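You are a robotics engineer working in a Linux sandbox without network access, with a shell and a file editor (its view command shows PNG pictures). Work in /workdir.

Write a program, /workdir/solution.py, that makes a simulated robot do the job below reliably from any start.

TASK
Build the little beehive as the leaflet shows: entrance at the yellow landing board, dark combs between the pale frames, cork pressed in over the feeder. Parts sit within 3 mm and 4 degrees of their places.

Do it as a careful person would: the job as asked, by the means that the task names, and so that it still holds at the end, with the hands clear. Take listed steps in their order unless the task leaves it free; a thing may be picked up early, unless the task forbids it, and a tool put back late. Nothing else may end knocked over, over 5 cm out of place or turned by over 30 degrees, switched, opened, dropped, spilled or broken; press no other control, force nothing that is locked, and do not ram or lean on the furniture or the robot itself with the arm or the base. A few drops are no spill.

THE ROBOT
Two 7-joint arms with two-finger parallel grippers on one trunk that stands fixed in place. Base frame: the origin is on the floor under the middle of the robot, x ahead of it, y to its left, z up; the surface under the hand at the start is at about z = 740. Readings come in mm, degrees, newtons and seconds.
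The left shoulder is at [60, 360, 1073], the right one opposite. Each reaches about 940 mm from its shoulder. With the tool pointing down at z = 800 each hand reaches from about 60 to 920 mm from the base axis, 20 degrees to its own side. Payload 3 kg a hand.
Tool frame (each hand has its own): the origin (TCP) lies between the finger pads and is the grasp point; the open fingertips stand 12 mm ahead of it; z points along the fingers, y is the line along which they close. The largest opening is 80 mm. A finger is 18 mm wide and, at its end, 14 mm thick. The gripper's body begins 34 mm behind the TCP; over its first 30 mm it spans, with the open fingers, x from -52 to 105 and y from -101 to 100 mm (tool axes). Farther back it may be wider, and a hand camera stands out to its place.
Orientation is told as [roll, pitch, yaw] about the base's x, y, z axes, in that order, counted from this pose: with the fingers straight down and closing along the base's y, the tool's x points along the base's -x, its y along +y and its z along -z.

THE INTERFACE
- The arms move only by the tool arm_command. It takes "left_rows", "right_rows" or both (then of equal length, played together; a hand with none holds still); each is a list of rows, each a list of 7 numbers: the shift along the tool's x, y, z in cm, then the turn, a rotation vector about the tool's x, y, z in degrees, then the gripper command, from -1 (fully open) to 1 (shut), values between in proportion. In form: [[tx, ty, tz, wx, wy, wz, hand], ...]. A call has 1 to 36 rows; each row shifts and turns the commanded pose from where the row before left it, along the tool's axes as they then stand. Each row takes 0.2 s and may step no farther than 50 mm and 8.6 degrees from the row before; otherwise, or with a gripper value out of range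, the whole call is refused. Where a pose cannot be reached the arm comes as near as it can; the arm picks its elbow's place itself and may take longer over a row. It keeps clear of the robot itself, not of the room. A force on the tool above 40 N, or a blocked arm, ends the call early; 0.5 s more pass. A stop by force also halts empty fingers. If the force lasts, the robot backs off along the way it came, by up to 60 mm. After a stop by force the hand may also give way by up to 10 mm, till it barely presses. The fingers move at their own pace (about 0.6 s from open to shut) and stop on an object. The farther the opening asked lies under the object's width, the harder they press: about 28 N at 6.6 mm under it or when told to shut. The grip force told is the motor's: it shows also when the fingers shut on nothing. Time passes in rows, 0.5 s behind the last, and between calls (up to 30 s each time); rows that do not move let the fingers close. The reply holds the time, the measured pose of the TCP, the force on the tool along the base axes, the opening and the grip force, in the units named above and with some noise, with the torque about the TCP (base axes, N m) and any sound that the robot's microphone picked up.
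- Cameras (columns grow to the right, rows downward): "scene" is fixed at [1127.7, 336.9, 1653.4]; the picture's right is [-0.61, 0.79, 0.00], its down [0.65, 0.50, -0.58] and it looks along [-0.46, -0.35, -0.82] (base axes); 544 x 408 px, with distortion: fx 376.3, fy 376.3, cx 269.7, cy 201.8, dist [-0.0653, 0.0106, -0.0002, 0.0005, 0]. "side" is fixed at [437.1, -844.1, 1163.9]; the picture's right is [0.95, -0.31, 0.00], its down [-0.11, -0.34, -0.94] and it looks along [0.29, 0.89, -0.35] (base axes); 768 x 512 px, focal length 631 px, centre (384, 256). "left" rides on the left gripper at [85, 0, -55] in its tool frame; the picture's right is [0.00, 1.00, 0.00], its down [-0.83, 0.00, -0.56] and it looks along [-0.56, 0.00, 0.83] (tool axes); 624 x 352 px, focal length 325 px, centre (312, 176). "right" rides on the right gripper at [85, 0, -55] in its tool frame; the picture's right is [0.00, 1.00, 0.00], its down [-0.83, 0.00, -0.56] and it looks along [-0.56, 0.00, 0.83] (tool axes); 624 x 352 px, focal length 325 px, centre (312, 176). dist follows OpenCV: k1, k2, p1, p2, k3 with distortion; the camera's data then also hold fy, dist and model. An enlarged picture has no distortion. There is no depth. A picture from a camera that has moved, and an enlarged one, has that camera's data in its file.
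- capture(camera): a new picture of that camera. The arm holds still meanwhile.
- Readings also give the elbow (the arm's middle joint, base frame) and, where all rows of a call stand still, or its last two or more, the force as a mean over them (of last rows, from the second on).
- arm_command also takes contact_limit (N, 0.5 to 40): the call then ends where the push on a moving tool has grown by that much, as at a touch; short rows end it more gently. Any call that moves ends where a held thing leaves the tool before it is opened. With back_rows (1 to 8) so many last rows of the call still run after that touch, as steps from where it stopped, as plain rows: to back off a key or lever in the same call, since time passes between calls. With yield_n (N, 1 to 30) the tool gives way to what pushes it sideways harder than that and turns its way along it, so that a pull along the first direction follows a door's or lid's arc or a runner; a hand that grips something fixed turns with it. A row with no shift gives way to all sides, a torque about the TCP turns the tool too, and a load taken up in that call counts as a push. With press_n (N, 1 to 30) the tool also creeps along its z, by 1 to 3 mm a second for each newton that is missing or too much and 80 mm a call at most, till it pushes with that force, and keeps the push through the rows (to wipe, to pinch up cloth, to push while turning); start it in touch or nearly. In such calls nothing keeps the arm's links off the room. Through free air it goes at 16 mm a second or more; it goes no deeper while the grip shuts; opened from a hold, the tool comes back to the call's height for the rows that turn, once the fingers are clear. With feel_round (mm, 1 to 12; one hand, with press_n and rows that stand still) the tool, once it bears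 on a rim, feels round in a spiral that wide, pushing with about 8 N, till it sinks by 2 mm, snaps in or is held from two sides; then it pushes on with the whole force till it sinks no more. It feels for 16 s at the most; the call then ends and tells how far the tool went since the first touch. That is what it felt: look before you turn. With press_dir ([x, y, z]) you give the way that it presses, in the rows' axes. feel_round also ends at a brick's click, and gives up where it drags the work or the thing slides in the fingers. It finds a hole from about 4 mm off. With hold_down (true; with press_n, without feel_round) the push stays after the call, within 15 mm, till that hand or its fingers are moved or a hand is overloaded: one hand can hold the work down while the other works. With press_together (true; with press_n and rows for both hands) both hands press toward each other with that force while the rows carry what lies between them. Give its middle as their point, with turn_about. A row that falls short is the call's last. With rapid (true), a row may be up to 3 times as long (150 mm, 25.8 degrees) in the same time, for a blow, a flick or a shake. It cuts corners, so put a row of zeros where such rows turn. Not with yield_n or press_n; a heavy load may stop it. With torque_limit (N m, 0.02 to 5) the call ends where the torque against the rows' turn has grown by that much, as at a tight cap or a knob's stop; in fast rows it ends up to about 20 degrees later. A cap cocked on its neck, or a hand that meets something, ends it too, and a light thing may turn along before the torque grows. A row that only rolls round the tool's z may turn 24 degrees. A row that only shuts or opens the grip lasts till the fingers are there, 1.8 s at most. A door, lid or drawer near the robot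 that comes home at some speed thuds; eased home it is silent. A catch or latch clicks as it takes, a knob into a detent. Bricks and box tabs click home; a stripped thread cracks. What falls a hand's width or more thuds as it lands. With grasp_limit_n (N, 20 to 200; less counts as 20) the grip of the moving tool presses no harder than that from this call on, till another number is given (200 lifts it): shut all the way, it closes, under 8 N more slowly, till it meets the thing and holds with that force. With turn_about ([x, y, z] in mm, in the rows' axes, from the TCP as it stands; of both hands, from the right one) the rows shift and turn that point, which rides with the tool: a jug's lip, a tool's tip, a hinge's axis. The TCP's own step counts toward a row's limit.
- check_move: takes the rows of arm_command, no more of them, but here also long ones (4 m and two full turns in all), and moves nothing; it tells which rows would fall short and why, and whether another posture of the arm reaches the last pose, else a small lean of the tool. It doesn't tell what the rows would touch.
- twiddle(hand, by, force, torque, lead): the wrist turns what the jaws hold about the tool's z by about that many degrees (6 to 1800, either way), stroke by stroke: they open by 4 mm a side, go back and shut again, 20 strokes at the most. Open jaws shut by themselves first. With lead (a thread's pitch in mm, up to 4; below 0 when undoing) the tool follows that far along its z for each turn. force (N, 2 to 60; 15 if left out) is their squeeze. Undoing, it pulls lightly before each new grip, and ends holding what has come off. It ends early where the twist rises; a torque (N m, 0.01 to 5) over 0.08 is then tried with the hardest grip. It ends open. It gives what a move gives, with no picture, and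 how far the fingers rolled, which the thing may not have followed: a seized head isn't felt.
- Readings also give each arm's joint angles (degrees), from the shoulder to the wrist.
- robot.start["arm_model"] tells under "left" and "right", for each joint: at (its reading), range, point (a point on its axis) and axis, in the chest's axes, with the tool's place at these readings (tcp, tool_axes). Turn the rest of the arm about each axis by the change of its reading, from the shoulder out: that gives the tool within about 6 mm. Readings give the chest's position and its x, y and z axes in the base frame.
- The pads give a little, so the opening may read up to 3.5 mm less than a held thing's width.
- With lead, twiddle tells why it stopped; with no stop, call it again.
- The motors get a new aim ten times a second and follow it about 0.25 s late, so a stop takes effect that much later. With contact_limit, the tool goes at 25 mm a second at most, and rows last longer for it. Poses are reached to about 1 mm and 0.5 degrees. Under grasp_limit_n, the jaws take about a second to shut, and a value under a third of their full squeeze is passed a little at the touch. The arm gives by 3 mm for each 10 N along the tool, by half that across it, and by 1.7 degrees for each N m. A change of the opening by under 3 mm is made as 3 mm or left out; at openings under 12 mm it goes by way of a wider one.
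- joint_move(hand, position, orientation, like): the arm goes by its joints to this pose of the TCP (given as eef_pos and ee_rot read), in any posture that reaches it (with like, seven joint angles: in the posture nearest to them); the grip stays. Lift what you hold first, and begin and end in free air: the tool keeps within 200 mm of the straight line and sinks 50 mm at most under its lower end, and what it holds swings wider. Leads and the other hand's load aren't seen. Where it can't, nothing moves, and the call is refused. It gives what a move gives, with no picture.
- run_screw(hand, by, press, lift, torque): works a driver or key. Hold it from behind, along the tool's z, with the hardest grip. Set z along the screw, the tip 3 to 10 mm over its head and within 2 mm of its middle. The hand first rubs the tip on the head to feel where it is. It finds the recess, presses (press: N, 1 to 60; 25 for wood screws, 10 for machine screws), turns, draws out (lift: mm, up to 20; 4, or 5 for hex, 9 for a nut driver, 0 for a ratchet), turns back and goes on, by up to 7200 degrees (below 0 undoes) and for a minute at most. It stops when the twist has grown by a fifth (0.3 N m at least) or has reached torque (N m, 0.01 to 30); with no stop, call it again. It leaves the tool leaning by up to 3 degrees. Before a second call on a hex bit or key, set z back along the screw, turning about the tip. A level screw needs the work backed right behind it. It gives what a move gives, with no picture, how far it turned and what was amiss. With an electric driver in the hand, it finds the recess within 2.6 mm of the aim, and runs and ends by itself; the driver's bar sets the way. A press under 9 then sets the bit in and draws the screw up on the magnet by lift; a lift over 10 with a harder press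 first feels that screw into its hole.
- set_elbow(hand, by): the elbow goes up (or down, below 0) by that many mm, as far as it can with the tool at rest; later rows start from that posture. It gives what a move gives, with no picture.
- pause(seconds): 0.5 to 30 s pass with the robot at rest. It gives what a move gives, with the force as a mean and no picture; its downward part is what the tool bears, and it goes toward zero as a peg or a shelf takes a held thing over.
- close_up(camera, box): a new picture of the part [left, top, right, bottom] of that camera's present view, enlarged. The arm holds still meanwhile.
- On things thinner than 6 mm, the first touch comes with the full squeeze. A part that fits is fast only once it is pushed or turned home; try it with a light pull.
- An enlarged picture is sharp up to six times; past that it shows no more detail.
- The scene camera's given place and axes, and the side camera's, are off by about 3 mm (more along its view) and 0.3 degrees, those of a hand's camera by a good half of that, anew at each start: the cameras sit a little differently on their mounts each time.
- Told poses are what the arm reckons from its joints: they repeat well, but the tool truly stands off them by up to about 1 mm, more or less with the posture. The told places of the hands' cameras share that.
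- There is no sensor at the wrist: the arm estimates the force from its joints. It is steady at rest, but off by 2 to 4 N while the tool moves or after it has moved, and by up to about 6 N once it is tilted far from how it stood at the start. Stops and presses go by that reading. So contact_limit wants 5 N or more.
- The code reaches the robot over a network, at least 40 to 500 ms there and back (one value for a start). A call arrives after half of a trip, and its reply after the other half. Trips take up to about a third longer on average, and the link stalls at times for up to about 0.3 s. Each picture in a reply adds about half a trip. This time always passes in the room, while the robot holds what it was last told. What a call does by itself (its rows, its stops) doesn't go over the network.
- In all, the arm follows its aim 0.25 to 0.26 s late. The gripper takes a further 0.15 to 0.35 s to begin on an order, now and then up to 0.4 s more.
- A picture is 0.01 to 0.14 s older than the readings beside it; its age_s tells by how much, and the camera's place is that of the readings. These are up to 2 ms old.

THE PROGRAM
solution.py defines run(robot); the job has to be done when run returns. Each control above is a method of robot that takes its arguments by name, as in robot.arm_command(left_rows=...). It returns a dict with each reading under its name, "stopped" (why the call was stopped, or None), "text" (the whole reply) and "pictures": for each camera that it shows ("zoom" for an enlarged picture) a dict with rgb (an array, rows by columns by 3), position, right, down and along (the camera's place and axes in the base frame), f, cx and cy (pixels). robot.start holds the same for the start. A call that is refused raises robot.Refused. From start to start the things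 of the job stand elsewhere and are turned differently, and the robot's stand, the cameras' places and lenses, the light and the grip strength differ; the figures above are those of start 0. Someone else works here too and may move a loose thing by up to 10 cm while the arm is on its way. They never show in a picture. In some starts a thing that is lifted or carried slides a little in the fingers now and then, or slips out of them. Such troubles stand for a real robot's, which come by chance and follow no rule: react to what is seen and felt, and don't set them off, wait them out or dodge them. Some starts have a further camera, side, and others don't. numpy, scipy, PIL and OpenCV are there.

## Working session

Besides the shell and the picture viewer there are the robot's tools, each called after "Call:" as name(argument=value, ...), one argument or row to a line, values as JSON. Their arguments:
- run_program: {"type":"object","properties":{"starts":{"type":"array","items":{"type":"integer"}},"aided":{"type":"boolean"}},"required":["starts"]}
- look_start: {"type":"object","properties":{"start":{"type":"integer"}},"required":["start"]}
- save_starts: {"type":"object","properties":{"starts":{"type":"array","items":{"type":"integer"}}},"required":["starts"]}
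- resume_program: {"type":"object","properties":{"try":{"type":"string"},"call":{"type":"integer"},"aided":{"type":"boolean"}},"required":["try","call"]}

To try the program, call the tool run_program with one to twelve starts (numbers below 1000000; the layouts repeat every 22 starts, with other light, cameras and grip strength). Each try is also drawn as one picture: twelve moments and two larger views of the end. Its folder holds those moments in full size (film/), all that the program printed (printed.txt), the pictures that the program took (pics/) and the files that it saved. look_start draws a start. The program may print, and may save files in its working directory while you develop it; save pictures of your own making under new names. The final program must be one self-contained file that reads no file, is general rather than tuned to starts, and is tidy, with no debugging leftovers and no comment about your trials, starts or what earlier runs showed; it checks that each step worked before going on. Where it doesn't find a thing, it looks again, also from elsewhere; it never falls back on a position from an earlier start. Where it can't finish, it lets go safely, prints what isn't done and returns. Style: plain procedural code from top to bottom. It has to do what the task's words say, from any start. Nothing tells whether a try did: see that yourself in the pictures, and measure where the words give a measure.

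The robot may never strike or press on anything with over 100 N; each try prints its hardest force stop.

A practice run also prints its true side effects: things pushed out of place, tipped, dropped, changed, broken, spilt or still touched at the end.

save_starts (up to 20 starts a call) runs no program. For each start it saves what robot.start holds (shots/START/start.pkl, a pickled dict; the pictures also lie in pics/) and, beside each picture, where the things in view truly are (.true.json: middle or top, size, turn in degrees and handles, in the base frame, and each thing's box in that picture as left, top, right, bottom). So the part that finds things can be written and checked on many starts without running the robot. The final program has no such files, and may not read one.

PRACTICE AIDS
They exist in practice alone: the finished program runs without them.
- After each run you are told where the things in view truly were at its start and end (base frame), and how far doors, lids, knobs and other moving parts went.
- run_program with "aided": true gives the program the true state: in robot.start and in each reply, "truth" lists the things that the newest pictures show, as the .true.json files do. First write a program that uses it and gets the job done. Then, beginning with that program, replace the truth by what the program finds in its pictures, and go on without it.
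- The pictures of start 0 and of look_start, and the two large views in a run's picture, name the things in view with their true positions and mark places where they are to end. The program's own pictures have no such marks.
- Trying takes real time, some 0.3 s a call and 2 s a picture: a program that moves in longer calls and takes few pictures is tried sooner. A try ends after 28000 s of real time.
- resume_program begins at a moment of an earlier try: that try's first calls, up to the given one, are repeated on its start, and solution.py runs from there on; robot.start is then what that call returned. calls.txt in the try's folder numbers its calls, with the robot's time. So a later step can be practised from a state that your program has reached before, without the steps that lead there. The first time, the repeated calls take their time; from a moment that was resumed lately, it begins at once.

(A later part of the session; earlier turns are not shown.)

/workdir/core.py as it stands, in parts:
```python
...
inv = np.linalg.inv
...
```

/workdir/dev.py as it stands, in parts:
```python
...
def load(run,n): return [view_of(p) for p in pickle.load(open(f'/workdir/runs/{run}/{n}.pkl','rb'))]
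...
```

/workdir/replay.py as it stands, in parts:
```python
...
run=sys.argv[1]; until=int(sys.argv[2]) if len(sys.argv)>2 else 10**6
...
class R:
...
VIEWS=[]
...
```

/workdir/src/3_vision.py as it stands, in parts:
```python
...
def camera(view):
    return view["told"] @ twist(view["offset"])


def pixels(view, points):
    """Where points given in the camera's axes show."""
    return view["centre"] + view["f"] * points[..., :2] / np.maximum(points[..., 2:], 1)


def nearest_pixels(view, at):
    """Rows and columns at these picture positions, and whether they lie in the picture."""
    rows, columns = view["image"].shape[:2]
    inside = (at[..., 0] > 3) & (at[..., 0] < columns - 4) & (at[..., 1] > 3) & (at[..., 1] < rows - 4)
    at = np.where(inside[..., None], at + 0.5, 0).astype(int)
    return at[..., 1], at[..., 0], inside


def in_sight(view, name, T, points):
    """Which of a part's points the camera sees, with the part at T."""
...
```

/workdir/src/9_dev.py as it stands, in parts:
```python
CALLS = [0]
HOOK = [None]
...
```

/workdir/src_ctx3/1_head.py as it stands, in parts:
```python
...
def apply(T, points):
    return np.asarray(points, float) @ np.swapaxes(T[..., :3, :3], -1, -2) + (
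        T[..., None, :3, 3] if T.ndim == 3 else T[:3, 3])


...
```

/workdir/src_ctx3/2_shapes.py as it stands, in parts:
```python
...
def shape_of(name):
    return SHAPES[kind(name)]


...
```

View /workdir/v/r83.png

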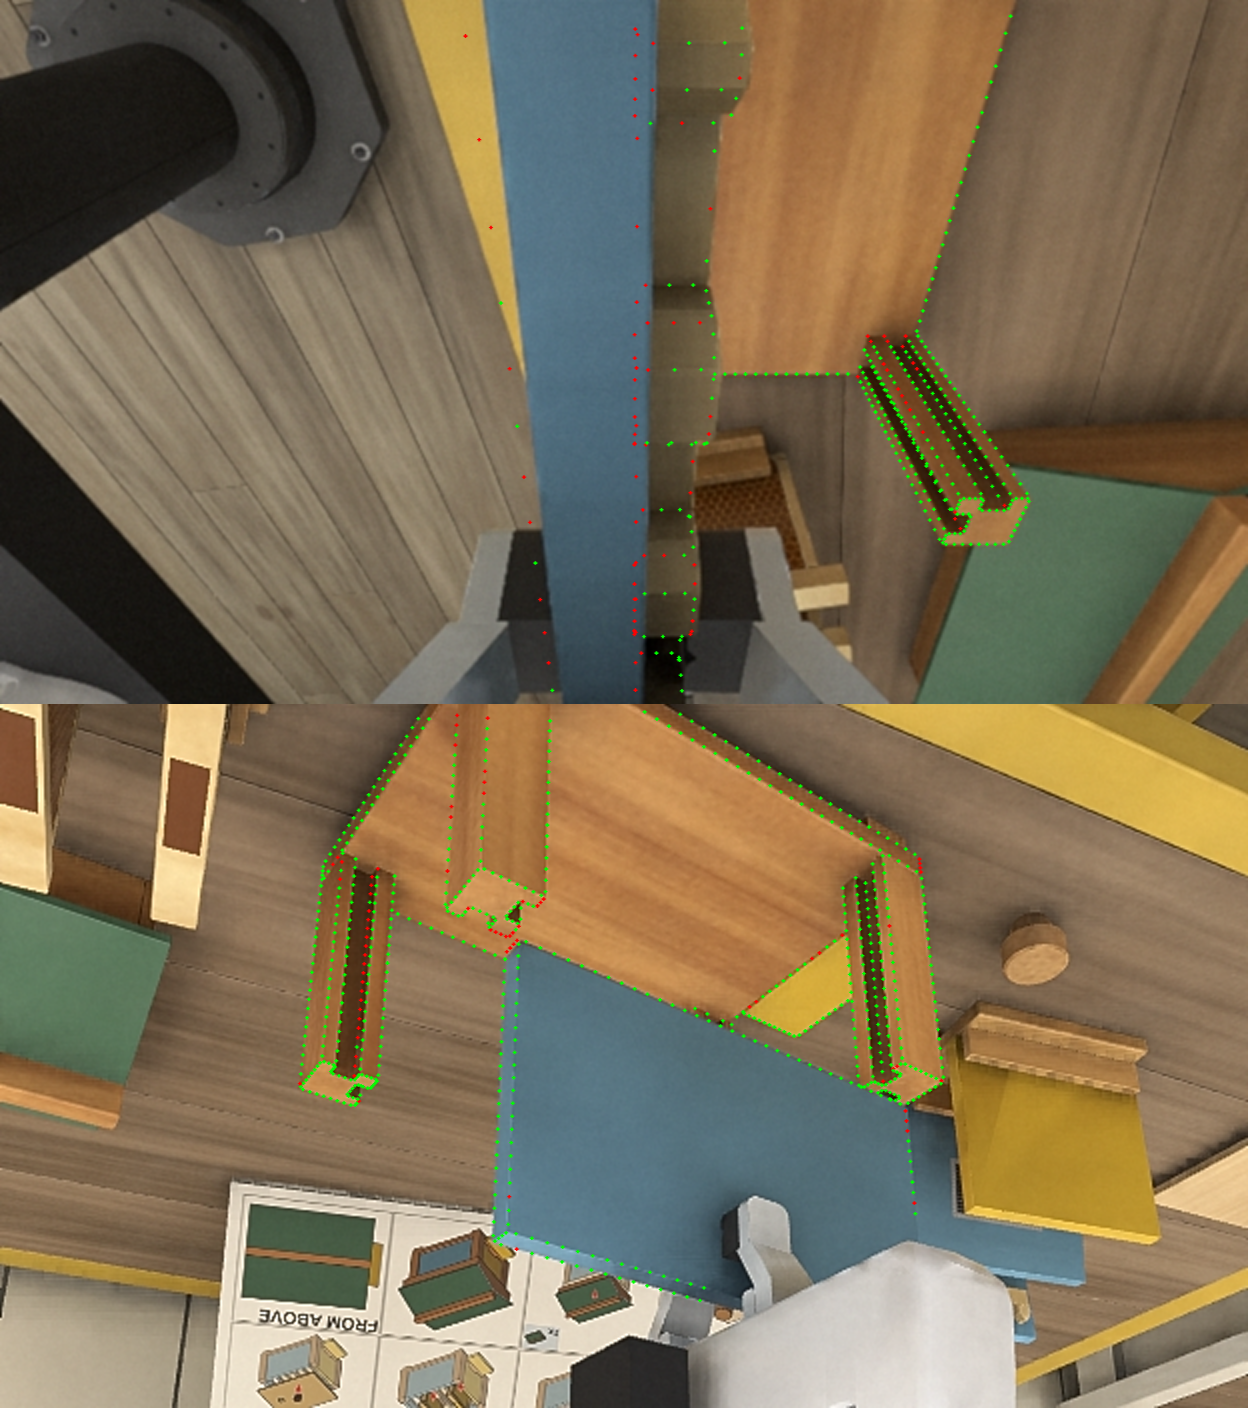

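```bash
cd /workdir && python3 - <<'E'
import pickle,numpy as np
np.set_printoptions(suppress=True,linewidth=200)
s,log=pickle.load(open('runs/017_start3/replies.pkl','rb'))
print([ (j['at'],j['range']) for j in s['arm_model']['left']['joints']] if 'joints' in s['arm_model']['left'] else s['arm_model']['left'])
last={}
for k,(n,r) in enumerate(log):
    for side in('right',):
        q=r.get(side+'_joint angles')
        if q is None: continue
        q=np.array(q)
        if side not in last or abs(q-last[side])[:3].max()>22:
            last[side]=q; print(k+1,side,q.round(),np.round(r[side+'_eef_pos']),np.round(r[side+'_ee_rot']),np.round(r[side+'_elbow']))
for run in('2','3','4'):
    s,log=pickle.load(open(f'runs/017_start{run}/replies.pkl','rb'))
    for side in('left','right'):
        Q=np.array([r[side+'_joint angles'] for n,r in log if side+'_joint angles' in r]); print(run,side,Q.min(0).round(),Q.max(0).round())
E
```

```text
{'at': [7.09, 11.55, 4.49, 113.76, -1.11, 54.73, 12.12], 'range': [[-164.0, 164.0], [-99.0, 99.0], [-164.0, 164.0], [6.0, 174.0], [-164.0, 164.0], [-33.0, 179.0], [-209.0, 119.0]], 'point': [[60.0, 360.0, 0.0], [60.0, 360.0, 0.0], [122.8, 352.2, 309.6], [201.9, 335.8, 293.1], [555.4, 261.6, 138.8], [555.4, 261.6, 138.8], [641.4, 243.1, 31.8]], 'axis': [[0.0, 0.0, -1.0], [0.1234, 0.9924, 0.0], [-0.1986, 0.0247, -0.9798], [0.1991, 0.9799, -0.0157], [-0.7983, 0.1714, 0.5774], [0.2101, 0.9777, 0.0002], [-0.0002, -0.0002, 1.0]], 'slides': [False, False, False, False, False, False, False], 'tcp': [641.5, 243.1, -68.2], 'tool_axes': [[-1.0, 0.0001, -0.0002], [0.0001, 1.0, 0.0002], [0.0002, 0.0002, -1.0]]}
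1 right [  5. -14.   5. 134.   2.  59.   9.] [ 520. -281. 1068.] [ 0. -0. -0.] [  65. -353. 1399.]
45 right [  22.   42.   13.   66.  -12.   73. -105.] [ 715.    8. 1021.] [  0.   3. 140.] [ 304. -244. 1256.]
47 right [ 17.  16.   8. 102.   7.  54. -50.] [ 654.  -77. 1049.] [  0. -11.  70.] [ 218. -301. 1353.]
49 right [38. 39. -8. 68.  8. 72. 90.] [ 677.   54. 1021.] [  0.   3. -60.] [ 274. -205. 1265.]
51 right [ 42.  14.  -5. 106.  -7.  52.  42.] [ 581.   28. 1049.] [  0. -11.  -0.] [ 181. -259. 1359.]
53 right [ 43. -47.  -8. 160. -22.  33.  26.] [ 389. -132. 1146.] [  0. -35.  25.] [ -59. -487. 1349.]
109 right [ 65. -49. -56. 143. -19.  44. -38.] [ 520. -280. 1145.] [  0. -35.  60.] [  35. -576. 1317.]
165 right [ 64.  14. -56. 122.  16.  50.  -1.] [ 611. -265.  980.] [ 0. -0. -0.] [ 175. -282. 1368.]
173 right [ 61.  37. -45.  89.  28.  66.  20.] [677. -53. 996.] [ 0.  0. -9.] [ 224. -181. 1292.]
246 right [ 58.  12. -60. 125.  14.  50. -10.] [ 608. -365.  980.] [-0. -0. -1.] [ 178. -306. 1373.]
254 right [ 61.  40. -44.  83.  29.  68.  22.] [682. -24. 995.] [-0. -0. -9.] [ 231. -169. 1275.]
274 right [ 63.  13. -60. 124.  15.  50.  -5.] [ 609. -316.  980.] [ 0.  0. -1.] [ 175. -293. 1371.]
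282 right [ 55.  54. -39.  57.  32.  79.  31.] [696.  71. 995.] [ 0.  0. -9.] [ 271. -151. 1208.]
300 right [ 66. -56. -49. 148. -34.  46. -11.] [ 479. -242. 1156.] [  0. -33.  50.] [  23. -595. 1296.]
356 right [ 157.  -61. -125.   57.  -47.   82.  -50.] [ 828. -302.  980.] [-0.  0. 71.] [ 361. -415. 1187.]
364 right [164. -73. -92.  74. -74.  93. -24.] [ 694.  -11. 1000.] [-0.  0. 81.] [ 374. -366. 1162.]
381 right [ 74. -77. -58. 126. -60. 107.  28.] [ 469. -519. 1131.] [-0. -0.  0.] [  44. -666. 1187.]
2 left [ -41.  -41.  -14.   54.  -52.   13. -116.] [ 32.  62.  49. 151.  40.  87.  90.]
2 right [  -8.  -77. -124.   49.  -58.   37. -105.] [164.  56.  12. 164.  39.  86.  89.]
3 left [ -53.  -39.  -12.   48.  -54.   15. -116.] [ 25.  66.  51. 147.  48.  88. 115.]
3 right [  -9.  -77. -130.   55.  -75.   33. -105.] [164.  61.  13. 160.  36. 107.  90.]
4 left [ -31.  -40.  -15.   43.  -49.   12. -118.] [ 29.  68.  48. 151.  32.  86. 104.]
4 right [  -6.  -53.  -64.   43.  -24.   36. -142.] [ 74.  72.  11. 161.  39.  82.  90.]
```

```bash
cd /workdir && cat > /tmp/cols.py <<'E'
import sys,io,contextlib
sys.path.insert(0,'/workdir'); import replay as R, solution as S, numpy as np
out=[]
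def hook(tag,args):
    if tag=='confirm':
        name,T=args[0],args[1]; v=R.VIEWS[-1]; m=S.shape_of(name)
        seen=S.in_sight(v,name,T,m['spots'])
        r,c,_=S.nearest_pixels(v,S.pixels(v,S.apply(S.inv(S.camera(v))@T,m['spots'][seen])))
        got=v['colours'][r,c]; want=m['colours'][seen]
        s=' '.join(f"{np.round(w,2)}->{np.round(np.median(got[(want==w).all(1)],0).astype(float),2)}" for w in np.unique(want,axis=0))
        out.append(f"{S.CALLS[0]} {name} e{args[2]:.2f} c{args[3]:.2f} {s}")
S.HOOK[0]=hook
with contextlib.redirect_stdout(io.StringIO()):
    try: S.run(R.R())
    except R.End: pass
print('\n'.join(o for o in out if 'entrance' in o or 'vent' in o or 'feeder' in o or float(o.split(' c')[-1].split()[0] if 0 else 1)<0))
E
for s in 2 3 4; do python3 /tmp/cols.py 017_start$s 230; done; python3 replay.py 017_start4 143 136,138 >/dev/null; python3 -c "
import cv2,numpy as np
cv2.imwrite('v/a.png',np.vstack([cv2.imread(f'v/r{k}.png') for k in (136,138)]))"
```

```text
110 entrance wall e1.00 c0.45 [ 0.18 -0.83  5.25]->[ 0.15 -0.71  5.37]
112 entrance wall e1.00 c0.36 [ 0.18 -0.83  5.25]->[ 0.15 -0.62  5.34]
135 vent wall e1.00 c1.00 [-0.25  0.1   5.18]->[-0.25  0.12  5.16]
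137 vent wall e0.99 c0.96 [-0.25  0.1   5.18]->[-0.23  0.13  5.05]
161 feeder e0.89 c0.78 [ 0.01 -0.04  5.52]->[-0.04  0.03  5.55]
163 feeder e0.85 c0.74 [ 0.01 -0.04  5.52]->[-0.04  0.03  5.49]
111 entrance wall e0.95 c0.92 [ 0.18 -0.83  5.25]->[ 0.18 -0.77  5.29]
113 entrance wall e0.99 c0.76 [ 0.18 -0.83  5.25]->[ 0.18 -0.76  5.18]
137 vent wall e1.00 c1.00 [-0.25  0.1   5.18]->[-0.24  0.08  5.14]
139 vent wall e1.00 c0.96 [-0.25  0.1   5.18]->[-0.25  0.09  5.02]
166 feeder e0.90 c1.00 [ 0.01 -0.04  5.52]->[ 0.03 -0.06  5.5 ]
168 feeder e0.86 c0.98 [ 0.01 -0.04  5.52]->[ 0.03 -0.05  5.41]
126 entrance wall e0.53 c0.00 [ 0.18 -0.83  5.25]->[ 0.21 -0.29  4.28]
128 entrance wall e0.69 c0.62 [ 0.18 -0.83  5.25]->[ 0.17 -0.72  5.24]
130 entrance wall e0.61 c0.42 [ 0.18 -0.83  5.25]->[ 0.16 -0.72  5.04]
132 entrance wall e0.70 c0.63 [ 0.18 -0.83  5.25]->[ 0.17 -0.72  5.21]
134 entrance wall e0.68 c0.35 [ 0.18 -0.83  5.25]->[ 0.17 -0.7   4.99]
136 entrance wall e0.70 c0.62 [ 0.18 -0.83  5.25]->[ 0.16 -0.73  5.25]
138 entrance wall e0.63 c0.41 [ 0.18 -0.83  5.25]->[ 0.17 -0.69  5.07]
140 entrance wall e0.78 c0.61 [ 0.18 -0.83  5.25]->[ 0.16 -0.72  5.23]
142 entrance wall e0.68 c0.48 [ 0.18 -0.83  5.25]->[ 0.16 -0.69  5.1 ]
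165 vent wall e0.65 c0.00 [-0.25  0.1   5.18]->[ 0.22 -0.29  4.44]
167 vent wall e1.00 c0.99 [-0.25  0.1   5.18]->[-0.24  0.09  5.07]
169 vent wall e1.00 c0.86 [-0.25  0.1   5.18]->[-0.24  0.1   4.93]
194 feeder e0.87 c1.00 [ 0.01 -0.04  5.52]->[ 0.02 -0.05  5.58]
196 feeder e0.86 c0.99 [ 0.01 -0.04  5.52]->[ 0.01 -0.04  5.59]
```

View /workdir/v/a.png

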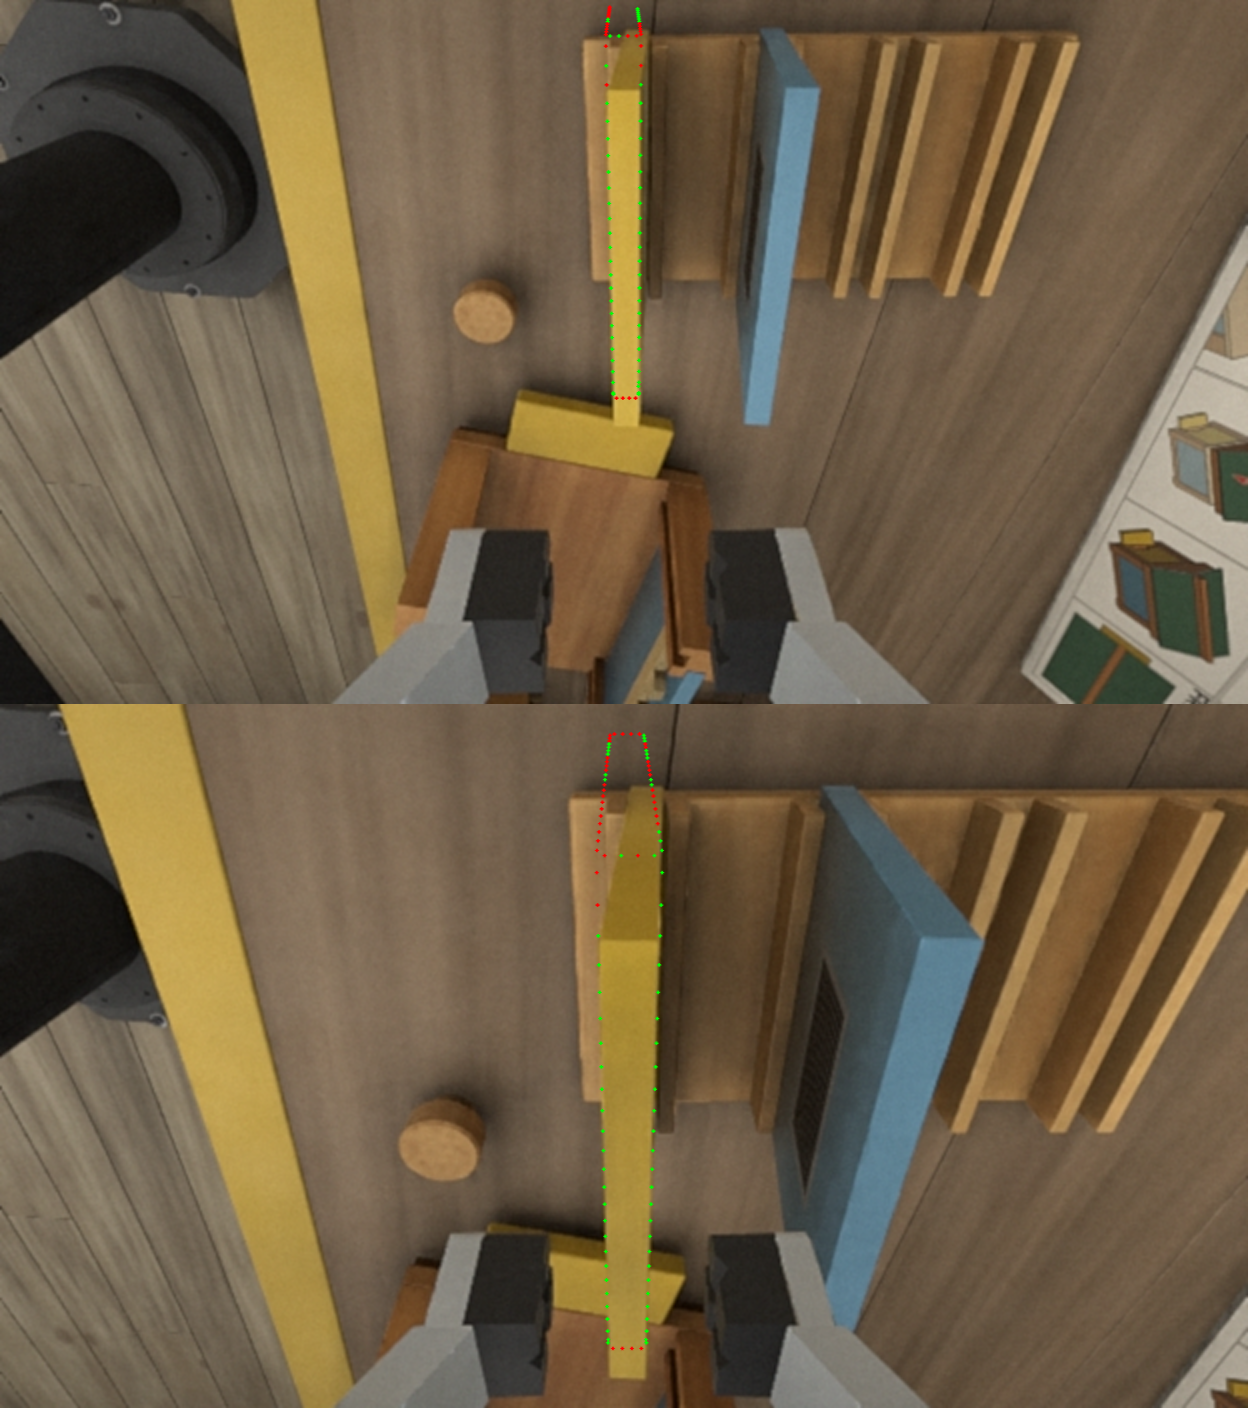

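```bash
cd /workdir && wc -l src/*.py && cat src/1_head.py src/2_shapes.py
```

```text
   64 src/1_head.py
  176 src/2_shapes.py
  251 src/3_vision.py
  187 src/4_motion.py
  105 src/5_find.py
  104 src/6_take.py
  338 src/7_steps.py
   56 src/9_dev.py
 1281 total
"""Builds the little beehive: walls, frames, inner cover, cork and roof, in the leaflet's order.

Parts are found by matching their edges and colours in the hand cameras' pictures. The hive
floor is first drawn near enough for an upright hand to reach all of it.
Lengths are in mm and angles in degrees; poses are 4 x 4 matrices in the base frame.
"""
import cv2
import numpy as np
from numpy.linalg import inv, norm
from scipy.spatial.transform import Rotation

TABLE = 740.0
TABLE_X, TABLE_Y = (530.0, 1280.0), (-700.0, 700.0)


# ---------------------------------------------------------------- poses

def pose(place=(0, 0, 0), roll=0.0, pitch=0.0, yaw=0.0):
    T = np.eye(4)
    T[:3, :3] = Rotation.from_euler("xyz", [roll, pitch, yaw], degrees=True).as_matrix()
    T[:3, 3] = place
    return T


def shift(x=0.0, y=0.0, z=0.0):
    return pose((x, y, z))


def twist(step):
    """The pose(s) given by a shift and a rotation vector."""
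    step = np.asarray(step, float)
    T = np.tile(np.eye(4), step.shape[:-1] + (1, 1))
    T[..., :3, :3] = Rotation.from_rotvec(step[..., 3:], degrees=True).as_matrix()
    T[..., :3, 3] = step[..., :3]
    return T


def untwist(T):
    return np.r_[T[:3, 3], Rotation.from_matrix(T[:3, :3]).as_rotvec(degrees=True)]


def apart(A, B):
    """The distance and the angle between two poses."""
    step = untwist(inv(A) @ B)
    return norm(step[:3]), norm(step[3:])


def apply(T, points):
    return np.asarray(points, float) @ np.swapaxes(T[..., :3, :3], -1, -2) + (
        T[..., None, :3, 3] if T.ndim == 3 else T[:3, 3])


def heading(T):
    return np.degrees(np.arctan2(T[1, 0], T[0, 0]))


def wrap(angle, middle=0.0):
    return (angle - middle + 180) % 360 - 180 + middle


def grid(*axes):
    return np.stack(np.meshgrid(*axes, indexing="ij"), -1).reshape(-1, len(axes)).astype(float)


# ---------------------------------------------------------------- the parts' shapes

# Colours as log(red / green), log(blue / green), log(green), each channel raised by 20.
BLUE, YELLOW, GREEN = (-0.25, 0.10, 5.18), (0.18, -0.83, 5.25), (-0.24, -0.20, 4.93)
ORANGE, PALE, WHITE = (0.30, -0.44, 5.00), (0.13, -0.28, 5.33), (0.01, -0.04, 5.52)
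TAN, CORK, BROWN = (0.13, -0.30, 5.12), (0.23, -0.36, 5.11), (0.36, -0.31, 4.54)
LEMON, SHADED_BLUE = (0.13, -0.70, 5.40), (-0.27, 0.10, 4.90)


def prism(outline, low, high, axis=2):
    """An outline drawn out along an axis: its edges (top, bottom, sides) and bounding planes."""
    rings = np.zeros((2, len(outline), 3))
    rings[:, :, [k for k in range(3) if k != axis]] = outline
    rings[:, :, axis] = [[low], [high]]
    after = np.roll(rings, -1, axis=1)
    way = np.eye(3)[axis]
    normals = np.cross(after[0] - rings[0], way)
    normals /= norm(normals, axis=1, keepdims=True)
    normals *= np.sign(((rings[0] - rings[0].mean(0)) * normals).sum(1))[:, None]
    planes = np.r_[np.c_[normals, (normals * rings[0]).sum(1)], [[*way, high], [*-way, -low]]]
    return {"top": np.stack([rings[1], after[1]], 1), "bottom": np.stack([rings[0], after[0]], 1),
            "sides": np.stack([rings[0], rings[1]], 1), "planes": planes}


def box(x, y, z):
    return prism([(x[0], y[0]), (x[1], y[0]), (x[1], y[1]), (x[0], y[1])], min(z), max(z))


def both(half):
    return -half, half


def ring(radius, x=0.0, sides=20):
    angles = np.arange(sides) * 2 * np.pi / sides
    return np.c_[x + radius * np.cos(angles), radius * np.sin(angles)]


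def all_edges(pieces):
    return [piece[kind] for piece in pieces for kind in ("top", "bottom", "sides")]


def spots(colour, xs, ys, zs):
    return [(point, colour) for point in grid(xs, ys, zs)]


def shape(edges, solids, coloured):
    """Points along the edges with their directions, the convex solids, and spots of known colour."""
    points, ways = [], []
    for a, b in np.concatenate(edges):
        count = max(1, round(0.8 * norm(b - a) ** 0.72))
        points += [a + (b - a) * (k + 0.5) / count for k in range(count)]
        ways += [(b - a) / norm(b - a)] * count
    corners = np.concatenate(all_edges(solids)).reshape(-1, 3)
    return {"points": np.array(points), "ways": np.array(ways),
            "solids": [solid["planes"] for solid in solids],
            "bounds": np.array([corners.min(0), corners.max(0)]),
            "spots": np.array([spot for spot, _ in coloured]),
            "colours": np.array([colour for _, colour in coloured])}


def floor_shape():
    """Origin under the middle of the box, x away from the landing board."""
    solids = [box(both(107), both(77), (9.5, 19)), box((-145, -107), both(45), (10.5, 18.5))]
    edges = all_edges(solids)
    post = np.array([(0, 0), (24, 0), (24, 5.9), (18, 5.9), (18, 16.1), (24, 16.1),
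                     (24, 24), (16.1, 24), (16.1, 18), (5.9, 18), (5.9, 24), (0, 24)])
    cores = np.array([[(0, 18), (0, 18)], [(0, 24), (0, 5.9)], [(0, 5.9), (0, 24)], [(16.1, 24), (16.1, 24)]])
    for sx, sy in grid((-1, 1), (-1, 1)):
        outline = prism(((107, 77) - post) * (sx, sy), 19, 125)
        edges += [outline["top"], outline["sides"]]
        solids += [box(sx * (107 - x), sy * (77 - y), (0, 125)) for x, y in cores]
    return shape(edges, solids, spots(YELLOW, [-126], [0, -32, 32], [18.5])
                 + spots(ORANGE, [-98, 98], [-68, 68], [125]) + spots(ORANGE, [-70, 0, 70], [-50, 50], [19]))


def long_wall_shape():
    """Origin in the middle of the top edge, as for all walls and frames; the rail is on the +y side."""
    solids = [box(both(88.5), both(4.5), (-105, 0)), box(both(81.6), (4.5, 11.5), (-31, -19))]
    for k in range(6):
        a, b = max(-81.6, (k - 3) * 32 + 8.7), min(81.6, (k - 2) * 32 - 8.7)
        solids.append(prism([(a, -19), (b, -19), (b, -12), (b - 3, -9), (a + 3, -9), (a, -12)], 4.5, 11.5, 1))
    return shape(all_edges(solids), solids, spots(BLUE, [0, -82, -55, -28, 28, 55, 82], [0], [0])
                 + spots(TAN, [-48, -16, 16, 48], [8.5], [-9]) + spots(SHADED_BLUE, [-64, -22, 22, 64], [-4.5], [-22]))


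def short_wall_shape(colour):
    solids = [box(both(58.5), both(4.5), (-105, 0))]
    return shape(all_edges(solids), solids, spots(colour, [0, -53, -35, -18, 18, 35, 53], [0], [0]))


def frame_shape(label):
    solids = [box(both(60.5), both(8), (-10, 0)), box((44, 50), both(7.8), (-89, -10)),
              box((-50, -44), both(7.8), (-89, -10))]
    edges = all_edges(solids) + [box(both(20), both(6), (-1, 0))["top"]]
    return shape(edges, solids + [box(both(50), both(2), (-89, -10))],
                 spots(label, [0, -14, -7, 7, 14], [0], [0]) + spots(PALE, [-54, -40, -27, 27, 40, 54], [0], [0]))


def feeder_shape():
    solids = [box((20, 60.5), both(8), (-10, 0)), box((-60.5, -20), both(8), (-10, 0)),
              box(both(49.5), both(12), (-89, -10)),
              box(both(24), (8, 11.6), (-10, 0)), box(both(24), (-11.6, -8), (-10, 0))]
    return shape(all_edges(solids), solids, spots(WHITE, [40, 54, 27, -27, -40, -54], [0], [0]))


def cover_shape():
    """Origin under the middle, x toward the hole."""
    plate, plug = box(both(107), both(77), (6, 12)), box(both(82), both(60), (0, 6))
    neck, knob, crown = prism(ring(9), 12, 21), prism(ring(13), 21, 32), prism(ring(11), 32, 34)
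    edges = all_edges([plate]) + [knob["top"], knob["bottom"], prism(ring(9.5, 64), 0, 12)["top"]]
    return shape(edges, [plate, plug, neck, knob, crown], spots(BROWN, [0], [0], [34])
                 + spots(PALE, [-98, -35, 35, 98], [-68, 68], [12]) + spots(PALE, [-64], [0, -4, 4], [12]))


def cork_shape():
    head, shaft = prism(ring(15), 12.3, 24), prism(ring(9), 0, 12.3)
    return shape([head["top"], head["bottom"], shaft["bottom"]], [head, shaft],
                 spots(CORK, [0, -8, 8], [0, -8, 8], [25]))


def roof_shape():
    """Origin under the middle, level with the skirt's lower edge, x along the ridge."""
    solids = [box(both(123.5), both(8), (63, 81)),
              prism([(-86.2, 0), (86.2, 0), (86.2, 35.5), (0, 61), (-86.2, 35.5)], -116.4, 116.4, 0)]
    solids += [prism([(0, 64.8), (s * 95, 36.9), (s * 95, 33), (0, 61)], -124, 124, 0) for s in (-1, 1)]
    return shape(all_edges(solids), solids, spots(ORANGE, [0, -112, 112], [0], [81])
                 + spots(GREEN, [-112, 0, 112], [-84, 84], [40]))


def stand_shape(width, length):
    solids = [box(both(width / 2), both(length / 2), (0, 27))]
    return shape(all_edges(solids), solids, [])


SHAPES = {"floor": floor_shape(), "long wall": long_wall_shape(), "entrance wall": short_wall_shape(YELLOW),
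          "vent wall": short_wall_shape(BLUE), "feeder": feeder_shape(), "comb": frame_shape(BROWN),
          "pale frame": frame_shape(LEMON), "cover": cover_shape(), "cork": cork_shape(), "roof": roof_shape(),
          "wall stand": stand_shape(110, 200), "frame stand": stand_shape(80, 244)}

# How high over the table each part's origin is while the part waits (walls and frames in their stands).
WAITING = {"floor": 0, "cover": 0, "cork": 0, "roof": 0, "long wall": 115, "entrance wall": 115,
           "vent wall": 115, "feeder": 99, "comb": 99, "pale frame": 99}


def kind(name):
    return name.rstrip("12 ")


def shape_of(name):
    return SHAPES[kind(name)]


def hidden(points, eye, solids):
    """Which of the points lie in or behind one of the solids, seen from the eye."""
    covered = np.zeros(len(points), bool)
    for planes in solids:
        out_point = points @ planes[:, :3].T - planes[:, 3] + 0.15
        out_eye = planes[:, :3] @ eye - planes[:, 3] + 0.15
        cut = out_point / np.where(out_point == out_eye, 1e-9, out_point - out_eye)
        enter = np.where(out_point > 0, np.where(out_eye > 0, 2, cut), 0).max(1)
        leave = np.where((out_point <= 0) & (out_eye > 0), cut, 1).min(1)
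        covered |= enter < leave
    return covered


def hand_solids(opening):
    """Fingers, gripper and wrist, in the tool's axes."""
    half = opening / 2 + 0.5
    fingers = [box(both(x), (s * half, s * (half + y)), z) for s in (-1, 1)
               for x, y, z in ((10, 14.5, (-9, 13)), (12, 28, (-36, -9)))]
    return [solid["planes"] for solid in fingers + [box(both(32), both(103), (-115, -34)), box(both(48), both(48), (-340, -115))]]


CAMERA_SOLIDS = [box((68, 106), both(18), (-88, -50))["planes"], box((30, 80), both(8), (-112, -66))["planes"]]
```

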